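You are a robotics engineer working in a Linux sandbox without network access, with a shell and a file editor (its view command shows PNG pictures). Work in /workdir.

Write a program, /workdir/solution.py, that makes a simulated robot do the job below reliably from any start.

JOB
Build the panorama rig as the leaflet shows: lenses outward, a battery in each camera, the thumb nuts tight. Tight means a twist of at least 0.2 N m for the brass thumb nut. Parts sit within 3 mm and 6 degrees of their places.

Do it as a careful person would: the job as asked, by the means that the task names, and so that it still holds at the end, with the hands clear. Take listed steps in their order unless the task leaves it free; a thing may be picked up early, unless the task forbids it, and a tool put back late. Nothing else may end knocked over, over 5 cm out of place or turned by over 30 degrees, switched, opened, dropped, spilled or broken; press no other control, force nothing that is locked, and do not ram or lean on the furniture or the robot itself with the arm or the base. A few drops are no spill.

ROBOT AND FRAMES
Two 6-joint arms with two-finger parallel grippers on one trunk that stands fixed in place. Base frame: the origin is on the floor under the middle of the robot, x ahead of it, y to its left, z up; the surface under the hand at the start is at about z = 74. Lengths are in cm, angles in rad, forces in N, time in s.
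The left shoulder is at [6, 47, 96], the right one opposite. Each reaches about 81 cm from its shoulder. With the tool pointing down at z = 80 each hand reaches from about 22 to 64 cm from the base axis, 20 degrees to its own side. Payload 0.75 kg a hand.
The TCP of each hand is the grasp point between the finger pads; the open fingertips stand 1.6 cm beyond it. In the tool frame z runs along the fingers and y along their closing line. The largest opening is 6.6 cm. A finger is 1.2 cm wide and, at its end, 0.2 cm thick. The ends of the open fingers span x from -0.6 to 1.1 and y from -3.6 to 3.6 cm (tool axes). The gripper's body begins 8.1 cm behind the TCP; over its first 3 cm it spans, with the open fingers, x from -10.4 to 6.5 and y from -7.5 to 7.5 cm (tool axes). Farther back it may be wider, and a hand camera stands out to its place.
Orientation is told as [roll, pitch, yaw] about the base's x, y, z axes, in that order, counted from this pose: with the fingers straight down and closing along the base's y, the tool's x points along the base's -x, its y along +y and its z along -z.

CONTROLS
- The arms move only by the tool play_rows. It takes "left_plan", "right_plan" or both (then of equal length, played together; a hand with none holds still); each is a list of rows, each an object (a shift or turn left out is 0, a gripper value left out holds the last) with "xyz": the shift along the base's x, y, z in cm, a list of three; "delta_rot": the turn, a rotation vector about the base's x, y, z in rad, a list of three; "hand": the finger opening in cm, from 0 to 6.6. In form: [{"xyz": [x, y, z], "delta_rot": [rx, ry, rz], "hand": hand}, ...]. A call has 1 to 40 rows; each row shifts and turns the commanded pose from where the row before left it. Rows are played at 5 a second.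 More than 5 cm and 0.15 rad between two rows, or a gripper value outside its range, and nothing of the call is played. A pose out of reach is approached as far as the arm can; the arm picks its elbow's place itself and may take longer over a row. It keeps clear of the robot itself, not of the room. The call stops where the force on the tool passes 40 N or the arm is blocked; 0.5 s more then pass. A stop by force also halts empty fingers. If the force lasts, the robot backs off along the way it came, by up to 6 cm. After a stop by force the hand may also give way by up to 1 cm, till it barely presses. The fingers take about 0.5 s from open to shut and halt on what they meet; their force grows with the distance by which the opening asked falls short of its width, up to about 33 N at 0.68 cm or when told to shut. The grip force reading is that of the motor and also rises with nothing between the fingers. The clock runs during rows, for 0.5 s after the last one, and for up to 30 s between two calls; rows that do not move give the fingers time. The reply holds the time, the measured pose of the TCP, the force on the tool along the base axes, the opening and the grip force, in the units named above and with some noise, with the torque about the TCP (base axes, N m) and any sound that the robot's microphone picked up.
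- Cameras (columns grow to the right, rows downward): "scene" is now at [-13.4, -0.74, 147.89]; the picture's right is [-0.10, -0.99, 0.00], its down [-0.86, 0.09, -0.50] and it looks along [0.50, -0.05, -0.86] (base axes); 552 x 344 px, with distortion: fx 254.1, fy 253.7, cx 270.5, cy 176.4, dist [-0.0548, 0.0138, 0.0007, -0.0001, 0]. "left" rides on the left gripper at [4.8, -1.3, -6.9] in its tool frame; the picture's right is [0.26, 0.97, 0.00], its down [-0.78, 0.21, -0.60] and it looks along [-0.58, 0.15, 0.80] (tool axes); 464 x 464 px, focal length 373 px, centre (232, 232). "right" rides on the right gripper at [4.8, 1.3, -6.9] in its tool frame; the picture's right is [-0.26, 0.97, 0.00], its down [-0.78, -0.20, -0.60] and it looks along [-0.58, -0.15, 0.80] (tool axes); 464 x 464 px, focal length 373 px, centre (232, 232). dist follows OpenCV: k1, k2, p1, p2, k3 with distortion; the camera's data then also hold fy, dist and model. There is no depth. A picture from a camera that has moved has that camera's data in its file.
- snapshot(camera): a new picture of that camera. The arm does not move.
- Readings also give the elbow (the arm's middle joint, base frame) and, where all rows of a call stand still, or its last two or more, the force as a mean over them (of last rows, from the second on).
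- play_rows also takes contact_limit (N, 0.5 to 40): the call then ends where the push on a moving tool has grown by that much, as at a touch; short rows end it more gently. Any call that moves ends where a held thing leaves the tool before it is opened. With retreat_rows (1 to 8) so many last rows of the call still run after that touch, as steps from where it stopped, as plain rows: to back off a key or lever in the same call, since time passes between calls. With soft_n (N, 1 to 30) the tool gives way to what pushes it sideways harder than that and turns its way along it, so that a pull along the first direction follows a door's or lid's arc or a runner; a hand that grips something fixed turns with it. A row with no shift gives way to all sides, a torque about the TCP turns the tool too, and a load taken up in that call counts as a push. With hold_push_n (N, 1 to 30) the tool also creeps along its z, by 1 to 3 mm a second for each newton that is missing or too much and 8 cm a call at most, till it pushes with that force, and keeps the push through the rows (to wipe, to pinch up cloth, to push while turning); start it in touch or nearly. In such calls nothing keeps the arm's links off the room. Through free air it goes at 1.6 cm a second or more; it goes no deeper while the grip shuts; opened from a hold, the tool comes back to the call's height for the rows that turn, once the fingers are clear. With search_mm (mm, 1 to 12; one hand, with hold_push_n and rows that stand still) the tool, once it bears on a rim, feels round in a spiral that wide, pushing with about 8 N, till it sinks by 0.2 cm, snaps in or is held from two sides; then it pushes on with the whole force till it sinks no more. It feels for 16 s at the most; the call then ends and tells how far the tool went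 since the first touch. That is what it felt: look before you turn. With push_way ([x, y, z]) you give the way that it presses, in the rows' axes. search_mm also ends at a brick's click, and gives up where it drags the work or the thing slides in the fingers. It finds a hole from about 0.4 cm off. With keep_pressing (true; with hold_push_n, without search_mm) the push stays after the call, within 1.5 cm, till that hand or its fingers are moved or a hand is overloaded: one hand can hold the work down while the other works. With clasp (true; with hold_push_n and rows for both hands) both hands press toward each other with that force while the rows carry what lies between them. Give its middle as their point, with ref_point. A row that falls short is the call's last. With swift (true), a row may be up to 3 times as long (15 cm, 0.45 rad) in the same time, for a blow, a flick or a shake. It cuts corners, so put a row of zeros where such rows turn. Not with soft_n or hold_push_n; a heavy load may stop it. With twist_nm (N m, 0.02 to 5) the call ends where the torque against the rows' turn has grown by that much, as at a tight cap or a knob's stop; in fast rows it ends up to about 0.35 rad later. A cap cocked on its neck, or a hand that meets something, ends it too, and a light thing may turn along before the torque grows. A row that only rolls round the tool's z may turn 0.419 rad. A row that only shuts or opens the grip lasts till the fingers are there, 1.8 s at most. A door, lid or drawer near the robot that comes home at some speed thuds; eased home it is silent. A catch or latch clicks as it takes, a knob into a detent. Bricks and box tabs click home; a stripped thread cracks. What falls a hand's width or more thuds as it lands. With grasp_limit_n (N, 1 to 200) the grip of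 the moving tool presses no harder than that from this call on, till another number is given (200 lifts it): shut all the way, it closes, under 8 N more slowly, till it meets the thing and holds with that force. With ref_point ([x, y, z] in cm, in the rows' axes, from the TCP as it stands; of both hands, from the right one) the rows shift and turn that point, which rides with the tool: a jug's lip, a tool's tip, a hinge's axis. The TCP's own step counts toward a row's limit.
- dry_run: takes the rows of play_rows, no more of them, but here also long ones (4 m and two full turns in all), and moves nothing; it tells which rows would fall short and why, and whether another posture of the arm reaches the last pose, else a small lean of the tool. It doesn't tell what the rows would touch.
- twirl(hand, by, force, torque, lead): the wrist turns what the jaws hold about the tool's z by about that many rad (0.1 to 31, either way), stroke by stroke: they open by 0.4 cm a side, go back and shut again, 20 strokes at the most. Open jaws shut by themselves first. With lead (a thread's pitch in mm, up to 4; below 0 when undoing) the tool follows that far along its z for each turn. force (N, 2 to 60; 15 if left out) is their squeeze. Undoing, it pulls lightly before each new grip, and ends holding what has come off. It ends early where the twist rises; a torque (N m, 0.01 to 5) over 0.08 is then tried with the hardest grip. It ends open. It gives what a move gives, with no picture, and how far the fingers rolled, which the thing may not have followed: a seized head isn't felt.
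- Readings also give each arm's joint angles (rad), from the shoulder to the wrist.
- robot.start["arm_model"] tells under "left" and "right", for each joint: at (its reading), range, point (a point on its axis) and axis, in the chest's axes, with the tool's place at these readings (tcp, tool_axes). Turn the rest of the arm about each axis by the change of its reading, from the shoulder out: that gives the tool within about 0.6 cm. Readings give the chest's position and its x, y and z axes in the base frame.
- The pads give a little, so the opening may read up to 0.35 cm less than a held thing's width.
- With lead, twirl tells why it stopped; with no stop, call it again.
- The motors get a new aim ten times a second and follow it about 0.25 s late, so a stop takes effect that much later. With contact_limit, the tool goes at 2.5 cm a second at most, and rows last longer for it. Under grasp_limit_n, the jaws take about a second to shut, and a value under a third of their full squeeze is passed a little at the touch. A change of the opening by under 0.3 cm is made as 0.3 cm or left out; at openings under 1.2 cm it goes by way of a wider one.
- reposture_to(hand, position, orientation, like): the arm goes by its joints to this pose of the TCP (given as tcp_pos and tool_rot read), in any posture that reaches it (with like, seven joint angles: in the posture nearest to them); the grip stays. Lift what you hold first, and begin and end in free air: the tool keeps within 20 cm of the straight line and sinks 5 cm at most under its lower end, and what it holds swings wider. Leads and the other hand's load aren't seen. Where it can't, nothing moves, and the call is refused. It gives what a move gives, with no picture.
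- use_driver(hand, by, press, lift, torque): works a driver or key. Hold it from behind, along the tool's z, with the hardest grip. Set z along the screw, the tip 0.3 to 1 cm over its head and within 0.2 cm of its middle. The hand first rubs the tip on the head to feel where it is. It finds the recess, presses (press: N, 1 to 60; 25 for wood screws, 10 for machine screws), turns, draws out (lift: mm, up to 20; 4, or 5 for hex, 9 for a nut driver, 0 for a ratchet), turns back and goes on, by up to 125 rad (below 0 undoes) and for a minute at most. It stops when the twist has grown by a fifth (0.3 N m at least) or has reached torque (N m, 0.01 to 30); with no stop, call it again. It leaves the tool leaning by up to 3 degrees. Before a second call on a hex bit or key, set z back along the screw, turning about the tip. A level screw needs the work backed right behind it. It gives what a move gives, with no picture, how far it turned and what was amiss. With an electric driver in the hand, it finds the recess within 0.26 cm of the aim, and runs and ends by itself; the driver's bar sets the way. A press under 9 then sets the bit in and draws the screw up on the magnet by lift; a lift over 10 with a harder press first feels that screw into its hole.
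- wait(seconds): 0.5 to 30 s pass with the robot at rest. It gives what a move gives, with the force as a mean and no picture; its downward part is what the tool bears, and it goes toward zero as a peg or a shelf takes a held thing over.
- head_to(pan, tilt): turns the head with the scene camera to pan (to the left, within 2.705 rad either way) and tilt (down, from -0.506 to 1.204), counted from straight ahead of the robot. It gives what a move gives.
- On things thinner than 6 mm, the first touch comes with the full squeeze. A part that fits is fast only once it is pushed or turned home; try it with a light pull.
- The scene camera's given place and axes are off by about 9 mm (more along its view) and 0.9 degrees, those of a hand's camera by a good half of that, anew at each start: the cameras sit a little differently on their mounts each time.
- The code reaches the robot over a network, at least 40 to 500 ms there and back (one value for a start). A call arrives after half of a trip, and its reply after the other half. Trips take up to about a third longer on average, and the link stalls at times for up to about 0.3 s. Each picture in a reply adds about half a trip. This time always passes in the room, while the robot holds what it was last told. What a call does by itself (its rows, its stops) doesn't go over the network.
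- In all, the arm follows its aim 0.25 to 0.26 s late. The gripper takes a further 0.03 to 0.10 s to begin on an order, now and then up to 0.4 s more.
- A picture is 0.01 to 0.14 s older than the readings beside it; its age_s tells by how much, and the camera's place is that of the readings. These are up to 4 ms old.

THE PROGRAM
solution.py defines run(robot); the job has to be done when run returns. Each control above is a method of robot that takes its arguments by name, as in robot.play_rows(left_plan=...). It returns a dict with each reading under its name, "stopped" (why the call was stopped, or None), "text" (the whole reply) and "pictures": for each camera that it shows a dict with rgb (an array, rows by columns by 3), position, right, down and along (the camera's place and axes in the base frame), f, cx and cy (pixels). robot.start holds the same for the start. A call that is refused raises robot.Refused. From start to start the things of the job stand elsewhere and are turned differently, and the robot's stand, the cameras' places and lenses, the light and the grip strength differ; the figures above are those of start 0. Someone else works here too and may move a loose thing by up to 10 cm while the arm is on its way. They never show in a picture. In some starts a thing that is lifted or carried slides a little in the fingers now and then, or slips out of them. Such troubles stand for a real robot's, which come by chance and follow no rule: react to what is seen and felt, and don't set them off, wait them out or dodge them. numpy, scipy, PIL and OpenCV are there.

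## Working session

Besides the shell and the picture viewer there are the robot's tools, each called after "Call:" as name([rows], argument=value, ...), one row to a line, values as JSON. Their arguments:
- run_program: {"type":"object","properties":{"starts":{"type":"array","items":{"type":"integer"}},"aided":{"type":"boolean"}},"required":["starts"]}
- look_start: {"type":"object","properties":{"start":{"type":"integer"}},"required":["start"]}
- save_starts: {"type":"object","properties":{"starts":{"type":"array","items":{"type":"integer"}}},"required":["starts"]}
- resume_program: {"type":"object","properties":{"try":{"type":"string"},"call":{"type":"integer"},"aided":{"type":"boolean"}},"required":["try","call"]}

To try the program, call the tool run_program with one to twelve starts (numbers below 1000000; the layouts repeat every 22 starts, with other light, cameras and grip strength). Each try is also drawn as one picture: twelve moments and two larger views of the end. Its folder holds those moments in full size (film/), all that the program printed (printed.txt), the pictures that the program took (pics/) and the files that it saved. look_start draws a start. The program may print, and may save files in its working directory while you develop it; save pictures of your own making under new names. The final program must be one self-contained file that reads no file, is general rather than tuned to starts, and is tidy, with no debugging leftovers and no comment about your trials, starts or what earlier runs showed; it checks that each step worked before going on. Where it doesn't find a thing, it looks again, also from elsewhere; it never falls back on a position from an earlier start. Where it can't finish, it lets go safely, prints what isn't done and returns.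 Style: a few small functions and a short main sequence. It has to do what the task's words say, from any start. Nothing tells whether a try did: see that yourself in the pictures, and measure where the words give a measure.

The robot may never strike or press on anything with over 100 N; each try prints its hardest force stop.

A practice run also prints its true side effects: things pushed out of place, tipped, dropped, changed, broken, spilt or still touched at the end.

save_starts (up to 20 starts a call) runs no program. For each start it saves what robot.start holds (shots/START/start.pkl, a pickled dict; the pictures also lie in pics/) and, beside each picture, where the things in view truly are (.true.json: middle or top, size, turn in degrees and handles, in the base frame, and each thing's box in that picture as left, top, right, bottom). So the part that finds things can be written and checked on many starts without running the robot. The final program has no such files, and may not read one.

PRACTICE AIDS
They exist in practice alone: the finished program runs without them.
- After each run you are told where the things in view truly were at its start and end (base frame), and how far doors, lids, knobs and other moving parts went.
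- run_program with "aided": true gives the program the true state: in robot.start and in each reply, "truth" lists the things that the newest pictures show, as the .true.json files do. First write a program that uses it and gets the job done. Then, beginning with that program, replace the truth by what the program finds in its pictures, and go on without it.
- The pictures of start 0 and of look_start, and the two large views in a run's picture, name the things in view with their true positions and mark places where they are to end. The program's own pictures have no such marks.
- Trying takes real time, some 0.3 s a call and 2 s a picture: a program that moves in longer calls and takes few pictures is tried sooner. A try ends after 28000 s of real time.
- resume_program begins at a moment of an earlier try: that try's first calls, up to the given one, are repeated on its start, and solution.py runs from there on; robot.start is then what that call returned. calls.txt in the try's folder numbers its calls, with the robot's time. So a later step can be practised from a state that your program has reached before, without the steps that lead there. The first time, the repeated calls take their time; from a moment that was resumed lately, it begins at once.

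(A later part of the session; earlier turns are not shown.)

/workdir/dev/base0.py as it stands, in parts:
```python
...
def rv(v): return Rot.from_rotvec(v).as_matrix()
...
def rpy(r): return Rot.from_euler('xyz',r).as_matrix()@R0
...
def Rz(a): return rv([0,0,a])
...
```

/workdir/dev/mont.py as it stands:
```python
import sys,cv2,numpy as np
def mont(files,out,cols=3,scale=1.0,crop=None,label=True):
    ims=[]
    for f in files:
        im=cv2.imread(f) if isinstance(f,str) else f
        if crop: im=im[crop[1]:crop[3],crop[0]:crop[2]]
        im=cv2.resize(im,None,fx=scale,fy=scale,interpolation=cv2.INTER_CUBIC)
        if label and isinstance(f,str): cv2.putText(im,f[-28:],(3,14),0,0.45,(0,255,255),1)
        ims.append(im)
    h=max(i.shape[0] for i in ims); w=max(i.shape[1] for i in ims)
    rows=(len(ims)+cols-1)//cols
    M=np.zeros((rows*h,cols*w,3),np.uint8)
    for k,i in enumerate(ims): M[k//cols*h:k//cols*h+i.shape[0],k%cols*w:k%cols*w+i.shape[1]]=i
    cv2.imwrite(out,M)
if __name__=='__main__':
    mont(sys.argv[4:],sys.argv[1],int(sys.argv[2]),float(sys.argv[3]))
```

View /workdir/view/a.png

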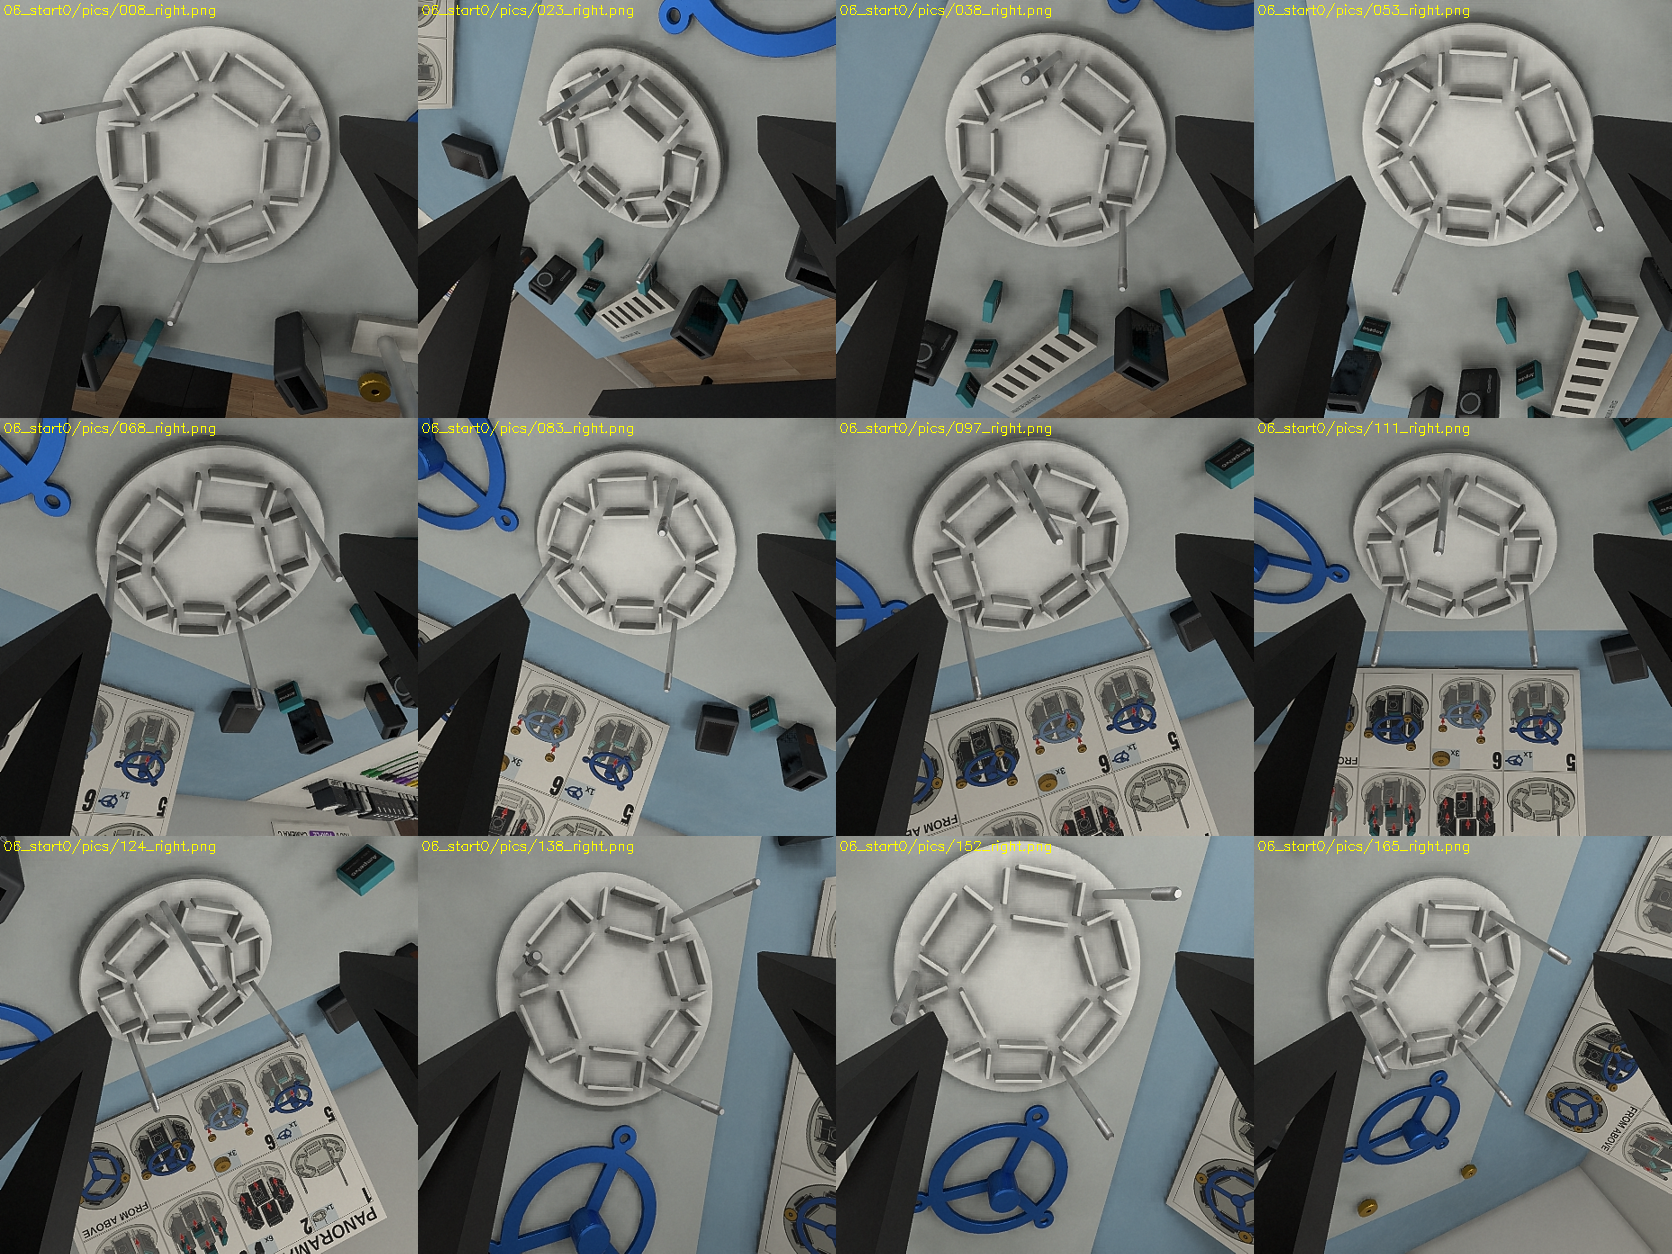

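```bash
cd /workdir; python3 - <<'E'
import cv2,numpy as np
a=cv2.imread('runs/004_start0/pics/021_right.png')[240:420,150:400]
b=cv2.imread('runs/004_start0/pics/017_right.png')[0:180,140:390]
f=lambda a:cv2.convertScaleAbs(cv2.resize(a,None,fx=4,fy=4,interpolation=cv2.INTER_CUBIC),alpha=1.5,beta=-40)
cv2.imwrite('view/a.png',np.vstack([f(a),f(b)]))
E
```

```text
(no output)
```

View /workdir/view/a.png

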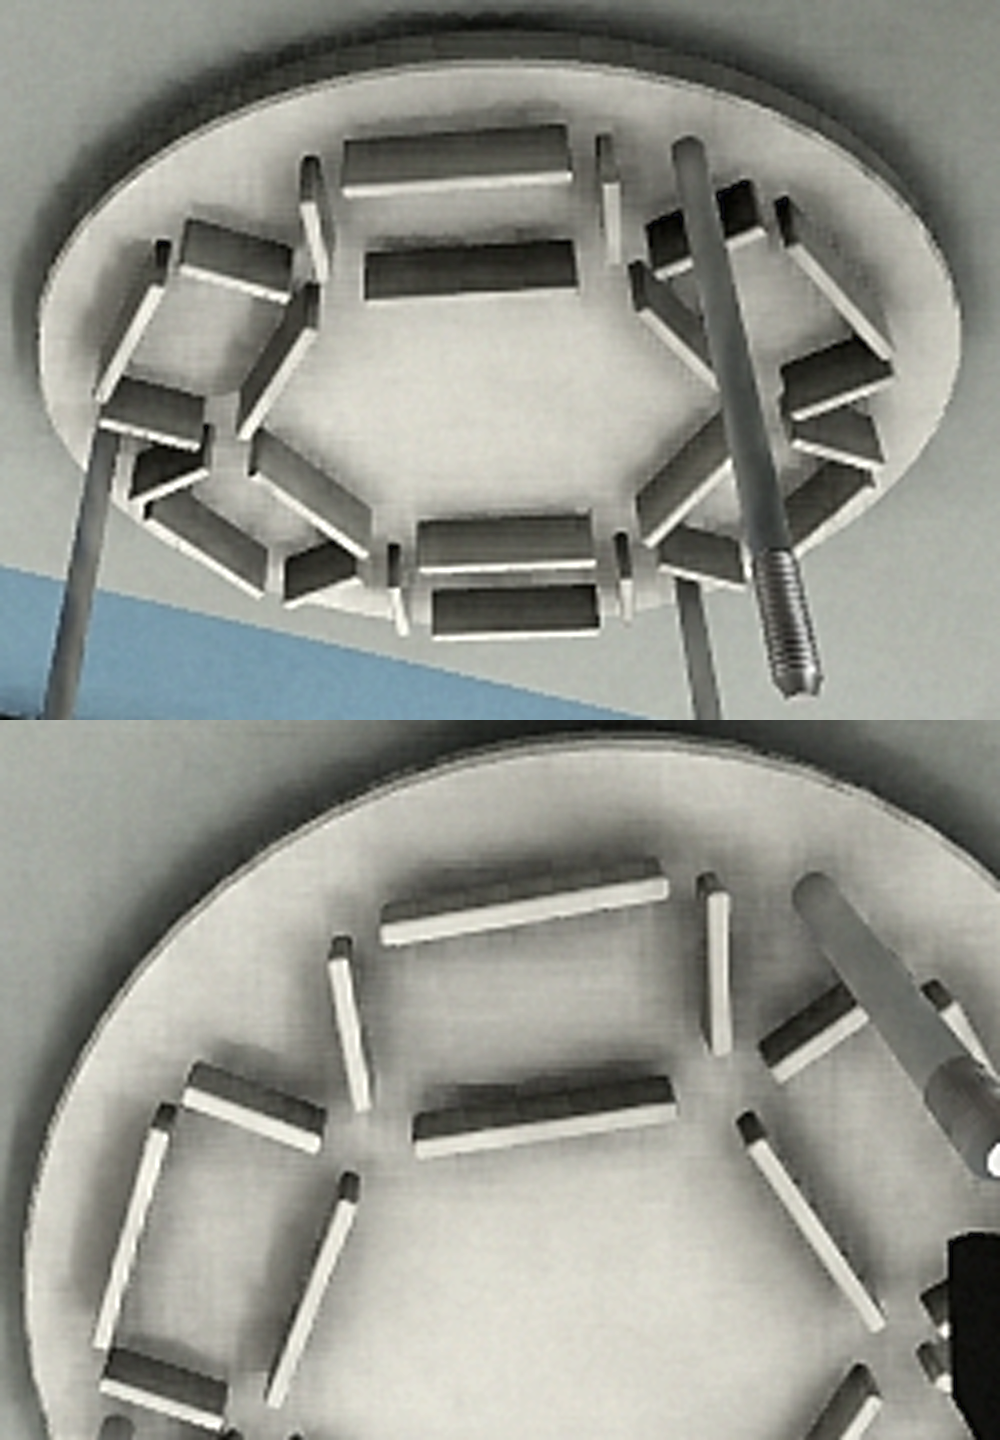

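```bash
cd /workdir; cat > dev/vis0.py <<'E'
from base0 import *
from scipy.optimize import least_squares
from scipy import ndimage
np.set_printoptions(precision=3,suppress=True,linewidth=200)
def pose(R=np.eye(3),p=(0,0,0)):
    T=np.eye(4);T[:3,:3]=R;T[:3,3]=p;return T
def inv(T): return pose(T[:3,:3].T,-T[:3,:3].T@T[:3,3])
def ap(T,P): return np.asarray(P)@T[:3,:3].T+T[:3,3]
def tw(x): return pose(rv(x[3:6]),x[:3])
def unit(v): return v/np.maximum(np.linalg.norm(v,axis=-1,keepdims=True),1e-9)
class View:
    def __init__(s,pic,r=None,side=None):
        s.rgb=pic['rgb']; s.f=pic['f']; s.c=np.array([pic['cx'],pic['cy']])-0.5
        U,_,V=np.linalg.svd(np.array([pic['right'],pic['down'],pic['along']]).T)
        s.T0=pose(U@V,pic['position']); s.T=s.T0.copy(); s.r=r; s.side=side
        s.g=cv2.GaussianBlur(s.rgb.astype(np.float32).mean(2),(0,0),0.7)
        s.mask=np.zeros(s.g.shape,bool)
        if r is not None:
            s.tool=pose(rpy(r[side+'_tool_rot']),r[side+'_tcp_pos'])
            d=(s.g<0.42*np.median(s.g[:200])).astype(np.uint8); n,l=cv2.connectedComponents(cv2.morphologyEx(d,cv2.MORPH_OPEN,np.ones((7,7))))
            ids=set(l[-1,:10])|set(l[-1,-10:])|set(l[300:,0])|set(l[300:,-1]); ids.discard(0)
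            s.mask=cv2.dilate(np.isin(l,list(ids)).astype(np.uint8),np.ones((11,11)))>0
    def proj(s,Pc): return Pc[...,:2]/Pc[...,2:]*s.f+s.c
def load(d):
    out=[]
    for r,sn in pickle.load(open(d+'/log.pkl','rb')):
        side=list(sn['pictures'])[0]; v=View(sn['pictures'][side],r,side); v.truth=sn.get('truth'); out.append(v)
    return out
def samp(img,uv):
    sh=uv.shape[:-1]; m=uv.reshape(-1,sh[-1],2).astype(np.float32)
    return cv2.remap(img,m,None,cv2.INTER_LINEAR,borderMode=cv2.BORDER_REPLICATE).reshape(sh)
def marks(v,T,E):
    """T: part in camera. E: P,Tan,Bright,vis"""
    P,Tn,B,vis=E; Pc=ap(T,P); u=v.proj(Pc); t=v.proj(ap(T,P+0.01*Tn))-u; ln=np.linalg.norm(t,axis=1); t=unit(t)
    n=t[:,::-1]*[1,-1]; b=((v.proj(ap(T,P+0.01*B))-u)*n).sum(1); n[b<0]*=-1; pol=np.abs(B).sum(1)>0
    ui=np.clip(u.round().astype(int),0,463)
    ok=vis&(u>4).all(1)&(u<459).all(1)&~v.mask[ui[:,1],ui[:,0]]&(ln*Pc[:,2]/v.f/0.01>0.25)&(Pc[:,2]>1)
    return u,n,pol,ok
def search(img,u,n,pol,r):
    s=np.arange(-r-1,r+1.01,.5); t=n[:,::-1]*[1,-1]
    pr=sum(samp(img,u[:,None]+s[None,:,None]*n[:,None]+k*t[:,None]) for k in(-1,0,1))/3
    g=pr[:,2:]-pr[:,:-2]; g=np.where(pol[:,None],g,np.abs(g)); s=s[1:-1]
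    c=g[:,1:-1]; pk=(c>=g[:,:-2])&(c>g[:,2:]); sc=np.where(pk,np.sqrt(np.maximum(c,0)),0)*np.exp(-.5*(s[1:-1]/r)**2*2)
    k=sc.argmax(1)+1; i=np.arange(len(u)); a,b,c=g[i,k-1],g[i,k],g[i,k+1]
    d=s[k]+0.25*(a-c)/np.minimum(a-2*b+c,-1e-6)
    return d,np.where(sc.max(1)>0,b,0)
def shift(v,u,n,pol,r,step=1):
    gx=cv2.Sobel(cv2.GaussianBlur(v.g,(0,0),step*.8),cv2.CV_32F,1,0)/8; gy=cv2.Sobel(cv2.GaussianBlur(v.g,(0,0),step*.8),cv2.CV_32F,0,1)/8
    o=np.stack(np.meshgrid(np.arange(-r,r+1,step),np.arange(-r,r+1,step)),-1).reshape(-1,2)
    q=u[None]+o[:,None]; g=samp(gx,q)*n[:,0]+samp(gy,q)*n[:,1]; g=np.where(pol,g,np.abs(g)*.5)
    sc=np.tanh(g/4).mean(1); k=sc.argmax(); return o[k],sc[k]
def fit(v,T,model,ranges=(6,4,3,2,2),coarse=0):
    if coarse:
        best=None
        for a in np.radians([-8,-6,-4,-2,0,2,4,6,8]):
            T1=T@pose(Rz(a)); u,n,pol,ok=marks(v,T1,model(inv(T1)[:3,3])); o,sc=shift(v,u[ok][::2],n[ok][::2],pol[ok][::2],coarse,2)
            if best is None or sc>best[0]: best=sc,pose(rv([-o[1]/v.f,o[0]/v.f,0]))@T1
        T=best[1]
    for r in ranges:
        E=model(inv(T)[:3,3]); u,n,pol,ok=marks(v,T,E); P,u,n=E[0][ok],u[ok],n[ok]; d,g=search(v.g,u,n,pol[ok],r)
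        w0=np.clip(g/8,0,1); tgt=(u*n).sum(1)+d
        for it in range(4):
            f=lambda x:(v.proj(ap(T@tw(x),P))*n).sum(1)-tgt
            e=f(np.zeros(6)); J=np.array([(f(np.eye(6)[i]*1e-4)-e)/1e-4 for i in range(6)]).T
            w=w0/(1+(e/(r*.3))**2)
            T=T@tw(-np.linalg.solve(J.T@(J*w[:,None])+np.diag([1,1,1,100,100,100]),J.T@(w*e)))
    return T,dict(ok=ok,n=n,tgt=tgt,w=w0,e=e,good=np.mean((np.abs(e)<1)&(g>2)))
def draw(v,T,model,sc=2,im=None,col=(0,0,255),gain=1.3):
    if im is None: im=cv2.convertScaleAbs(cv2.resize(v.rgb[...,::-1],None,fx=sc,fy=sc,interpolation=cv2.INTER_CUBIC),alpha=gain)
    u,n,pol,ok=marks(v,T,model(inv(T)[:3,3]))
    for p in u[ok]: cv2.circle(im,tuple(((p+.5)*sc*8-4).round().astype(int)),8,col,-1,cv2.LINE_AA,3)
    return im
def seg(a,b,n,bright=(0,0,0)):
    a,b=np.array(a,float),np.array(b,float); t=(np.arange(n)+.5)/n
    return a+t[:,None]*(b-a),np.tile(unit(b-a),(n,1)),np.tile(np.array(bright,float),(n,1)),np.ones(n,bool)
def circ(c,r,n,pol=0):
    a=np.arange(n)*2*np.pi/n; d=np.stack([np.cos(a),np.sin(a),0*a],1)
    return np.array(c)+r*d,np.cross([0,0,1],d),-pol*d,np.ones(n,bool)
def rod(a,b,r,n,eye,pol=0):
    P,T,B,v=seg(a,b,n); s=unit(np.cross(T,P-eye))
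    return cat([(P+k*r*s,T,-k*pol*s,v) for k in(1,-1)])
def cat(L): return tuple(np.concatenate(x) for x in zip(*L))
def turn(E,R,p=0): return E[0]@R.T+p,E[1]@R.T,E[2]@R.T,E[3]
def bundle(views,Ts,model,G,keys,rounds=4,r=2.5):
    G=dict(G)
    for rd in range(rounds):
        H=np.zeros((len(keys),)*2); b=np.zeros(len(keys)); es=[]
        for k,v in enumerate(views):
            Ts[k],o=fit(v,Ts[k],lambda e:model(G,e),(r,r)); T=Ts[k]; eye=inv(T)[:3,3]
            f=lambda x,G:(v.proj(ap(T@tw(x),model(G,eye)[0][o['ok']]))*o['n']).sum(1)-o['tgt']
            e=f(np.zeros(6),G); w=o['w']/(1+(e/.6)**2); es.append(e[o['w']>.5])
            A=np.array([(f(np.eye(6)[i]*1e-4,G)-e)/1e-4 for i in range(6)]).T
            B=np.array([(f(np.zeros(6),{**G,q:G[q]+1e-4})-e)/1e-4 for q in keys]).T
            Aw=A*w[:,None]; K=np.linalg.inv(A.T@Aw+1e-3*np.eye(6)); B2=B-A@K@Aw.T@B; e2=e-A@K@Aw.T@e
            H+=B2.T@(B2*w[:,None]); b+=B2.T@(w*e2)
        d=-np.linalg.solve(H+10*np.eye(len(keys)),b)
        for q,x in zip(keys,d): G[q]+=x
        print(rd,'mad %.3f'%np.median(np.abs(np.concatenate(es))),{q:round(float(G[q]),3) for q in keys})
    return G
E
cat > dev/b1.py <<'E'
from vis0 import *
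from mont import mont
G=dict(R=9.1,zd=0.8,zw=2.0,ri0=3.9,ri1=4.15,ro0=6.9,ro1=7.15,t0=2.55,t1=2.8,L=1.85,s0=4.4,s1=6.6,rp=7.3,zp=10.3,pr=.3,tip=.22,a0=0.,ap=0.)
def base(G,eye):
    z=G['zw'];L=G['L']; W=[]
    for x0,x1,y0,y1 in[(G['ri0'],G['ri1'],-L,L),(G['ro0'],G['ro1'],-L,L),(G['s0'],G['s1'],G['t0'],G['t1']),(G['s0'],G['s1'],-G['t1'],-G['t0'])]:
        lx=x1-x0>1
        W+=[seg((x0,y0,z),(x1,y0,z),4 if lx else 1,(0,1,0)),seg((x0,y1,z),(x1,y1,z),4 if lx else 1,(0,-1,0)),seg((x0,y0,z),(x0,y1,z),1 if lx else 6,(1,0,0)),seg((x1,y0,z),(x1,y1,z),1 if lx else 6,(-1,0,0))]
    W=cat(W); out=[turn(W,Rz(k*np.pi/3)) for k in range(6)]+[circ((0,0,G['zd']),G['R'],90,1)]
    for k in range(3):
        c=Rz(np.pi/6+G['ap']+k*2*np.pi/3)@[G['rp'],0,0]
        out+=[rod(c+[0,0,1.2],c+[0,0,9.8],G['pr'],14,eye),circ(c+[0,0,G['zp']],G['tip'],8,1)]
    return cat(out)
if __name__=='__main__':
    V=load('runs/006_start0'); B=pose(Rz(np.radians(-90)),(48,-7,74.8))
    ims=[draw(V[k],inv(V[k].T)@B,lambda e:base(G,e)) for k in(0,18,30,33)]
    mont(ims,'view/a.png',2,.8)
E
python3 dev/b1.py
```

```text
(no output)
```

View /workdir/view/a.png

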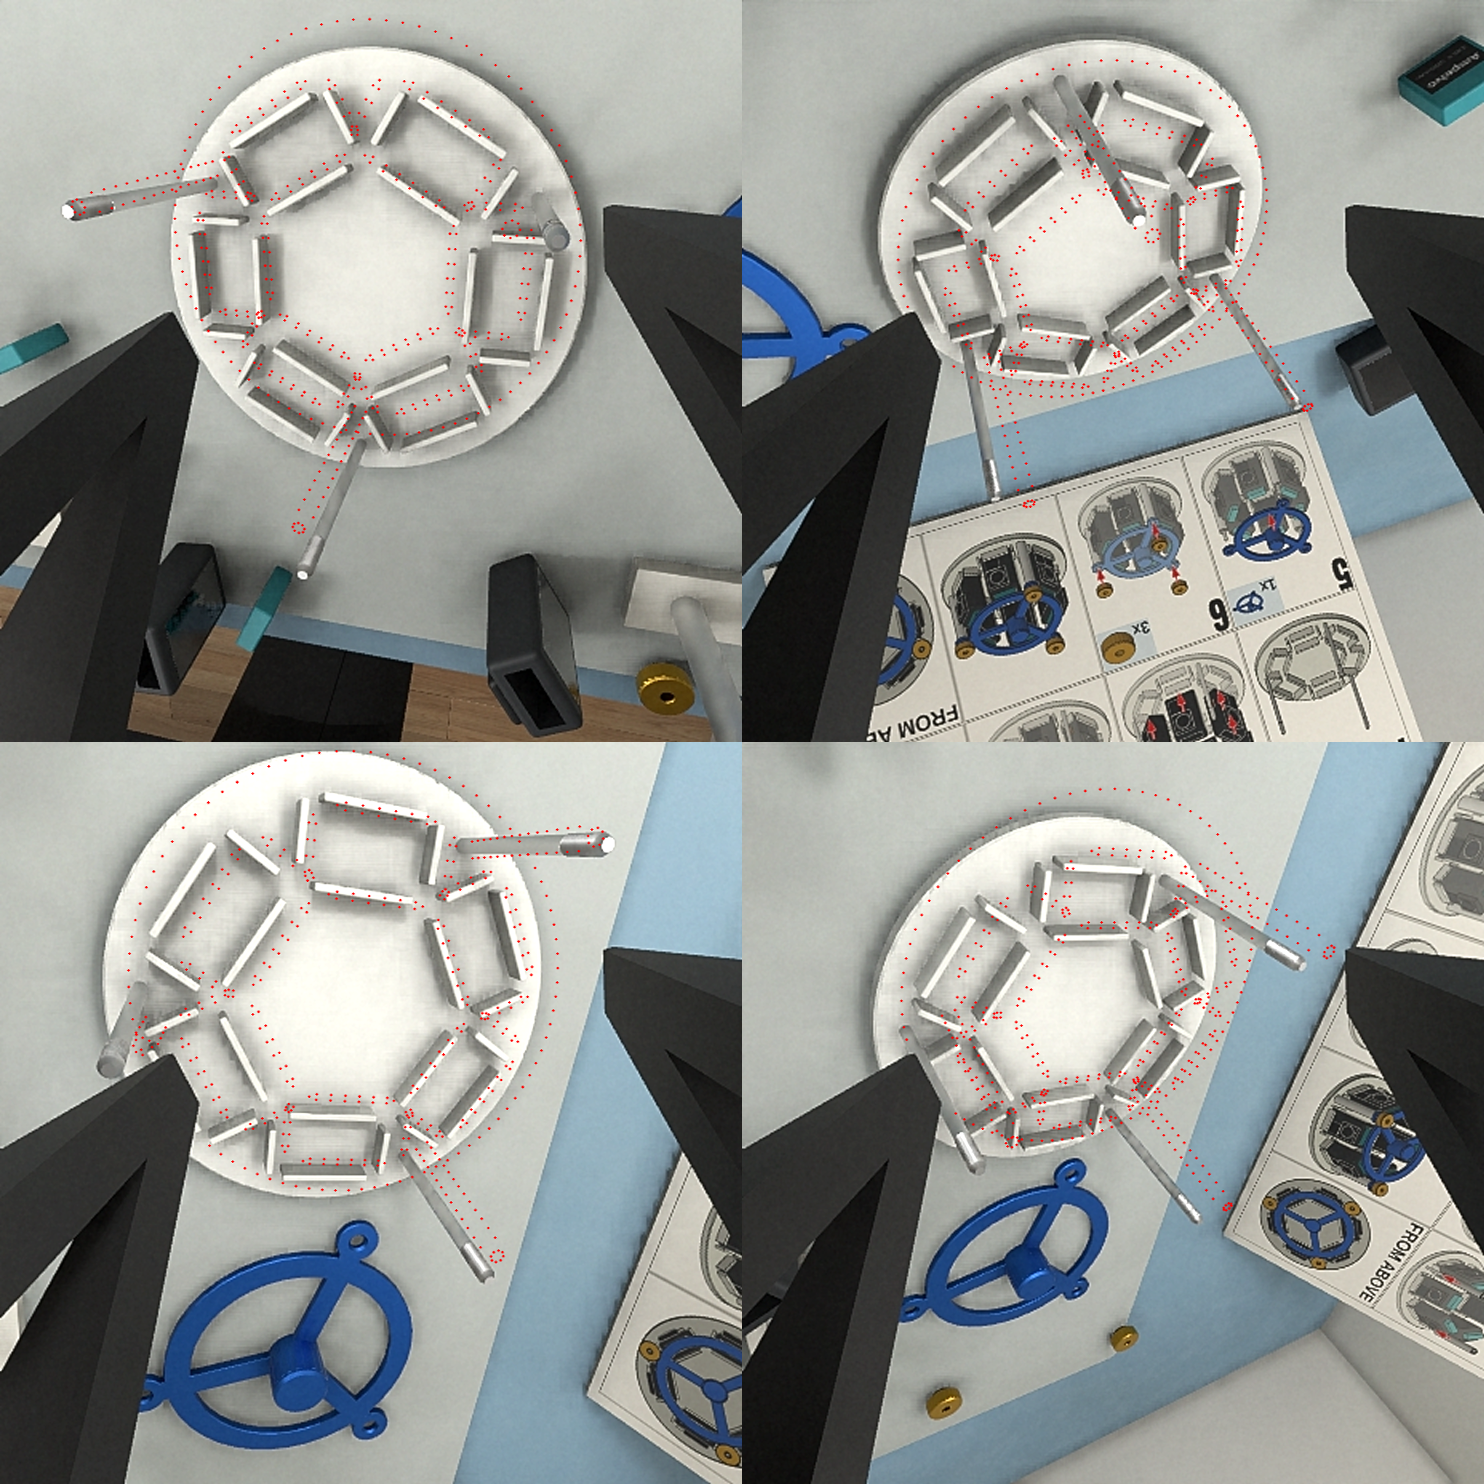

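```bash
cd /workdir; cat > dev/b2.py <<'E'
from b1 import *
G.update(ri0=4.2,ri1=4.45,ro0=7.1,ro1=7.35,s0=4.8,s1=6.8,rp=7.4)
V=load('runs/006_start0')[:50]; B=pose(Rz(np.radians(-90)),(48,-7,74.8))
for rep in range(2):
    Ts=[];gd=[]
    for v in V:
        T,o=fit(v,inv(v.T)@B,lambda e:base(G,e),(8,6,4,3,2),40); Ts.append(T); gd.append(o['good'])
    print(np.round(gd,2)); sel=[k for k in range(len(V)) if gd[k]>=np.percentile(gd,40)]
    G=bundle([V[k] for k in sel],[Ts[k] for k in sel],base,G,[k for k in G if k not in('zp','R','a0')],4,3.5-rep)
ims=[draw(V[k],fit(V[k],Ts[k],lambda e:base(G,e))[0],lambda e:base(G,e)) for k in(0,18,30,33)]
mont(ims,'view/a.png',2,.8)
E
time python3 dev/b2.py
```

```text
[0.36 0.43 0.51 0.47 0.44 0.36 0.4  0.44 0.46 0.4  0.33 0.41 0.4  0.4  0.35 0.4  0.46 0.45 0.35 0.5  0.46 0.44 0.47 0.36 0.51 0.49 0.41 0.37 0.39 0.28 0.41 0.37 0.53 0.35 0.19 0.38 0.42 0.46 0.47
 0.46 0.41 0.35 0.4  0.43 0.41 0.43 0.4  0.43 0.46 0.41]
0 mad 0.924 {'zd': 0.738, 'zw': 1.985, 'ri0': 4.228, 'ri1': 4.476, 'ro0': 7.143, 'ro1': 7.395, 't0': 2.532, 't1': 2.784, 'L': 1.854, 's0': 4.824, 's1': 6.825, 'rp': 7.41, 'pr': 0.291, 'tip': 0.213, 'ap': 0.0}
1 mad 0.829 {'zd': 0.705, 'zw': 1.96, 'ri0': 4.26, 'ri1': 4.508, 'ro0': 7.179, 'ro1': 7.435, 't0': 2.51, 't1': 2.766, 'L': 1.86, 's0': 4.862, 's1': 6.854, 'rp': 7.426, 'pr': 0.285, 'tip': 0.212, 'ap': 0.001}
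2 mad 0.803 {'zd': 0.697, 'zw': 1.93, 'ri0': 4.303, 'ri1': 4.554, 'ro0': 7.222, 'ro1': 7.481, 't0': 2.475, 't1': 2.738, 'L': 1.867, 's0': 4.922, 's1': 6.89, 'rp': 7.467, 'pr': 0.281, 'tip': 0.21, 'ap': 0.003}
3 mad 0.645 {'zd': 0.718, 'zw': 1.92, 'ri0': 4.342, 'ri1': 4.598, 'ro0': 7.262, 'ro1': 7.521, 't0': 2.428, 't1': 2.693, 'L': 1.873, 's0': 5.009, 's1': 6.932, 'rp': 7.538, 'pr': 0.28, 'tip': 0.2, 'ap': 0.004}
[0.77 0.78 0.8  0.76 0.82 0.76 0.46 0.77 0.8  0.72 0.54 0.75 0.46 0.81 0.82 0.83 0.83 0.78 0.78 0.82 0.73 0.79 0.79 0.77 0.79 0.8  0.77 0.79 0.8  0.75 0.7  0.78 0.78 0.78 0.88 0.78 0.78 0.76 0.79
 0.81 0.8  0.78 0.78 0.8  0.79 0.79 0.79 0.78 0.78 0.78]
0 mad 0.302 {'zd': 0.738, 'zw': 1.929, 'ri0': 4.362, 'ri1': 4.617, 'ro0': 7.28, 'ro1': 7.538, 't0': 2.389, 't1': 2.646, 'L': 1.872, 's0': 5.072, 's1': 6.954, 'rp': 7.584, 'pr': 0.279, 'tip': 0.191, 'ap': 0.006}
1 mad 0.144 {'zd': 0.759, 'zw': 1.944, 'ri0': 4.364, 'ri1': 4.62, 'ro0': 7.284, 'ro1': 7.541, 't0': 2.383, 't1': 2.64, 'L': 1.872, 's0': 5.164, 's1': 6.965, 'rp': 7.625, 'pr': 0.278, 'tip': 0.18, 'ap': 0.006}
2 mad 0.128 {'zd': 0.784, 'zw': 1.967, 'ri0': 4.365, 'ri1': 4.62, 'ro0': 7.284, 'ro1': 7.542, 't0': 2.382, 't1': 2.64, 'L': 1.872, 's0': 5.178, 's1': 6.974, 'rp': 7.666, 'pr': 0.277, 'tip': 0.168, 'ap': 0.005}
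3 mad 0.130 {'zd': 0.826, 'zw': 2.008, 'ri0': 4.365, 'ri1': 4.621, 'ro0': 7.285, 'ro1': 7.542, 't0': 2.382, 't1': 2.64, 'L': 1.872, 's0': 5.181, 's1': 6.984, 'rp': 7.723, 'pr': 0.276, 'tip': 0.159, 'ap': 0.003}
real	0m22.801s
user	0m28.038s
sys	0m3.231s
```

View /workdir/view/a.png

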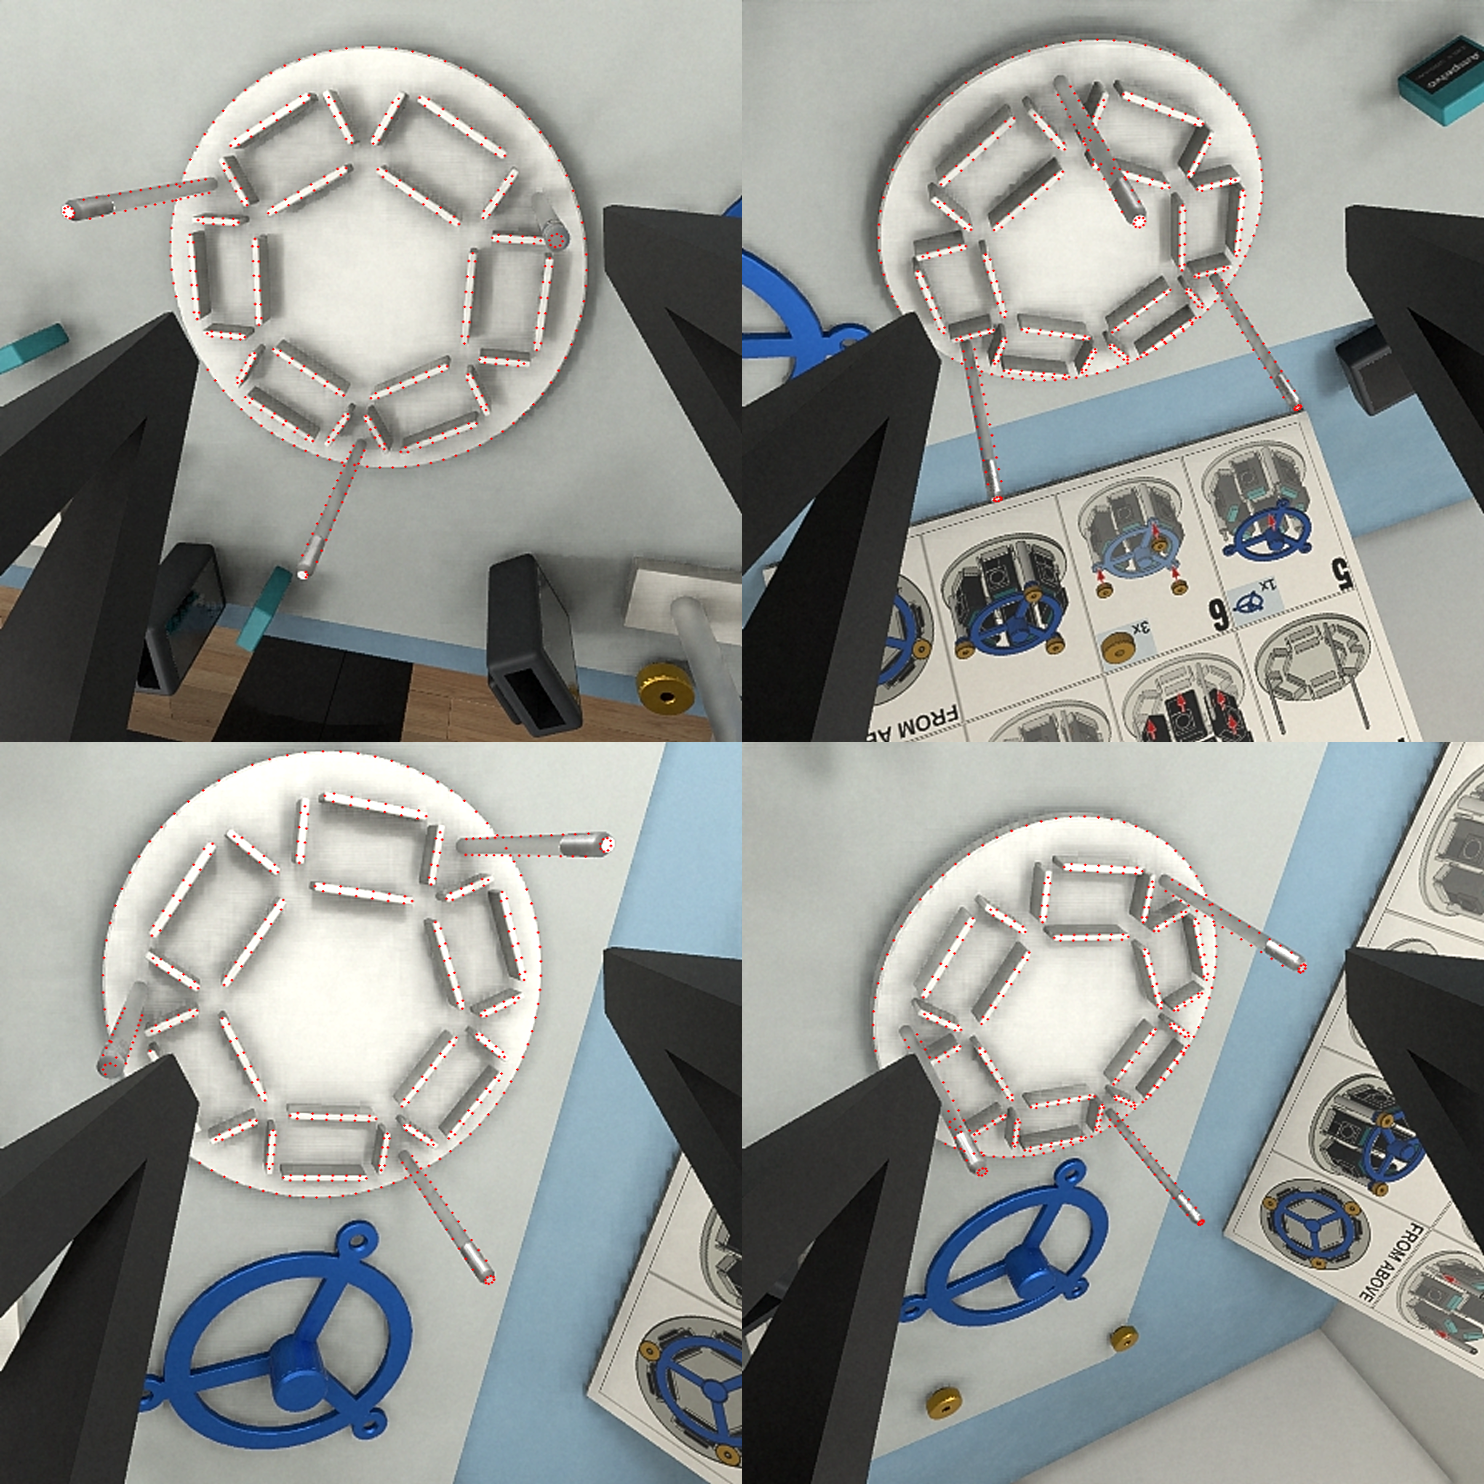

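```bash
cd /workdir; cat > dev/b3.py <<'E'
from b1 import *
G.update({'zd': 0.826, 'zw': 2.008, 'ri0': 4.365, 'ri1': 4.621, 'ro0': 7.285, 'ro1': 7.542, 't0': 2.382, 't1': 2.64, 'L': 1.872, 's0': 5.181, 's1': 6.984, 'rp': 7.78, 'pr': 0.276, 'tip': 0.19, 'ap': 0.00})
def allfit(d,G,xy,yaw):
    V=load(d); B=pose(Rz(np.radians(yaw)),(*xy,74.8)); Ts=[];gd=[]
    for v in V:
        T,o=fit(v,inv(v.T)@B,lambda e:base(G,e),(8,6,4,3,2),40)
        if o['good']<.65:
            for k in range(6):
                T2,o2=fit(v,inv(v.T)@B@tw(np.random.randn(6)*[.5,.5,.7,.03,.03,.01]),lambda e:base(G,e),(6,4,3,2,2),40)
                if o2['good']>o['good']: T,o=T2,o2
        Ts.append(T); gd.append(o['good'])
    print(np.round(gd,2)); return V,Ts,np.array(gd),B
V,Ts,gd,B=allfit('runs/006_start0',G,(48,-7),-90)
sel=[k for k in range(len(V)) if gd[k]>=.65 and not 37<k<61]
G=bundle([V[k] for k in sel],[Ts[k] for k in sel],base,G,[k for k in G if k not in('zp','R','a0')],8,2.5)
pickle.dump(G,open('dev/Gbase.pkl','wb'))
out={}
for d,xy,yaw in[('0',(48,-7),-90),('15',(48,-7),-90),('18',(48.5,-5.8),-89)]:
    V,Ts,gd,B=allfit('runs/006_start'+d,G,xy,yaw)
    out[d]=[dict(side=v.side,r={k:x for k,x in v.r.items() if k not in('pictures','truth')},T0=v.T0,tool=v.tool,T=T,good=g,B=B) for v,T,g in zip(V,Ts,gd)]
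pickle.dump(out,open('dev/calib.pkl','wb'))
E
time python3 dev/b3.py 2>&1 | cut -c1-330
```

```text
[0.96 0.96 0.92 0.91 0.97 0.96 0.96 0.93 0.97 0.96 0.95 0.91 0.93 0.93 0.96 0.94 0.95 0.94 0.91 0.94 0.93 0.93 0.94 0.94 0.91 0.93 0.95 0.97 0.97 0.95 0.95 0.96 0.91 0.91 0.97 0.96 0.95 0.94 0.94
 0.96 0.94 0.95 0.94 0.96 0.95 0.95 0.95 0.94 0.95 0.94 0.95 0.95 0.94 0.95 0.94 0.95 0.95 0.95 0.95 0.95 0.95 0.92 0.91 0.95 0.9  0.92 0.94 0.92 0.92 0.94 0.93 0.92 0.9  0.92 0.88]
0 mad 0.126 {'zd': 0.868, 'zw': 2.046, 'ri0': 4.366, 'ri1': 4.623, 'ro0': 7.286, 'ro1': 7.546, 't0': 2.382, 't1': 2.642, 'L': 1.872, 's0': 5.181, 's1': 6.997, 'rp': 7.802, 'pr': 0.28, 'tip': 0.164, 'ap': -0.001}
1 mad 0.103 {'zd': 0.874, 'zw': 2.051, 'ri0': 4.366, 'ri1': 4.623, 'ro0': 7.286, 'ro1': 7.547, 't0': 2.382, 't1': 2.642, 'L': 1.872, 's0': 5.181, 's1': 7.007, 'rp': 7.805, 'pr': 0.28, 'tip': 0.161, 'ap': -0.001}
2 mad 0.103 {'zd': 0.875, 'zw': 2.052, 'ri0': 4.366, 'ri1': 4.623, 'ro0': 7.286, 'ro1': 7.547, 't0': 2.382, 't1': 2.642, 'L': 1.872, 's0': 5.182, 's1': 7.02, 'rp': 7.806, 'pr': 0.28, 'tip': 0.161, 'ap': -0.001}
3 mad 0.103 {'zd': 0.875, 'zw': 2.052, 'ri0': 4.366, 'ri1': 4.623, 'ro0': 7.286, 'ro1': 7.547, 't0': 2.382, 't1': 2.642, 'L': 1.872, 's0': 5.182, 's1': 7.042, 'rp': 7.806, 'pr': 0.28, 'tip': 0.161, 'ap': -0.001}
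4 mad 0.104 {'zd': 0.875, 'zw': 2.052, 'ri0': 4.366, 'ri1': 4.623, 'ro0': 7.286, 'ro1': 7.547, 't0': 2.382, 't1': 2.642, 'L': 1.872, 's0': 5.182, 's1': 7.096, 'rp': 7.806, 'pr': 0.28, 'tip': 0.161, 'ap': -0.001}
5 mad 0.105 {'zd': 0.875, 'zw': 2.052, 'ri0': 4.366, 'ri1': 4.623, 'ro0': 7.286, 'ro1': 7.547, 't0': 2.382, 't1': 2.642, 'L': 1.872, 's0': 5.182, 's1': 7.195, 'rp': 7.806, 'pr': 0.28, 'tip': 0.161, 'ap': -0.001}
6 mad 0.106 {'zd': 0.874, 'zw': 2.052, 'ri0': 4.366, 'ri1': 4.623, 'ro0': 7.286, 'ro1': 7.546, 't0': 2.382, 't1': 2.641, 'L': 1.872, 's0': 5.182, 's1': 7.221, 'rp': 7.806, 'pr': 0.28, 'tip': 0.161, 'ap': -0.001}
7 mad 0.105 {'zd': 0.874, 'zw': 2.052, 'ri0': 4.366, 'ri1': 4.623, 'ro0': 7.286, 'ro1': 7.547, 't0': 2.382, 't1': 2.641, 'L': 1.872, 's0': 5.181, 's1': 7.226, 'rp': 7.806, 'pr': 0.28, 'tip': 0.16, 'ap': -0.001}
[0.97 0.99 0.94 0.92 0.98 0.98 0.97 0.95 0.99 0.97 0.94 0.91 0.95 0.94 0.97 0.96 0.97 0.96 0.94 0.96 0.93 0.95 0.94 0.95 0.93 0.95 0.96 0.99 0.99 0.98 0.98 0.97 0.94 0.93 0.99 0.98 0.97 0.96 0.97
 0.97 0.97 0.97 0.97 0.97 0.97 0.97 0.96 0.96 0.97 0.97 0.97 0.97 0.97 0.97 0.97 0.97 0.97 0.97 0.98 0.97 0.98 0.93 0.94 0.97 0.93 0.94 0.97 0.94 0.94 0.96 0.95 0.94 0.92 0.92 0.9 ]
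[0.97 0.98 0.93 0.92 0.97 0.96 0.97 0.94 0.96 0.98 0.92 0.93 0.95 0.94 0.98 0.95 0.95 0.96 0.93 0.95 0.94 0.94 0.93 0.93 0.93 0.93 0.97 0.98 0.99 0.98 0.98 0.96 0.92 0.91 0.99 0.98 0.96 0.96 0.94
 0.96 0.95 0.96 0.96 0.96 0.95 0.96 0.95 0.95 0.95 0.95 0.96 0.95 0.95 0.94 0.94 0.96 0.96 0.95 0.96 0.97 0.96 0.92 0.93 0.95 0.89 0.92 0.93 0.91 0.93 0.92 0.9  0.89 0.86 0.87 0.89]
[0.98 0.97 0.93 0.92 0.98 0.97 0.96 0.94 0.98 0.97 0.92 0.91 0.92 0.94 0.95 0.95 0.96 0.94 0.93 0.95 0.94 0.94 0.94 0.94 0.94 0.94 0.97 0.97 0.99 0.98 0.98 0.97 0.94 0.93 0.99 0.98 0.97 0.96 0.95
 0.97 0.97 0.97 0.96 0.96 0.96 0.97 0.96 0.96 0.96 0.96 0.96 0.97 0.97 0.96 0.95 0.97 0.97 0.96 0.97 0.97 0.97 0.94 0.95 0.95 0.91 0.94 0.89 0.94 0.93 0.92 0.91 0.9  0.9  0.89 0.89]
real	0m59.749s
user	1m5.170s
sys	0m11.529s
```

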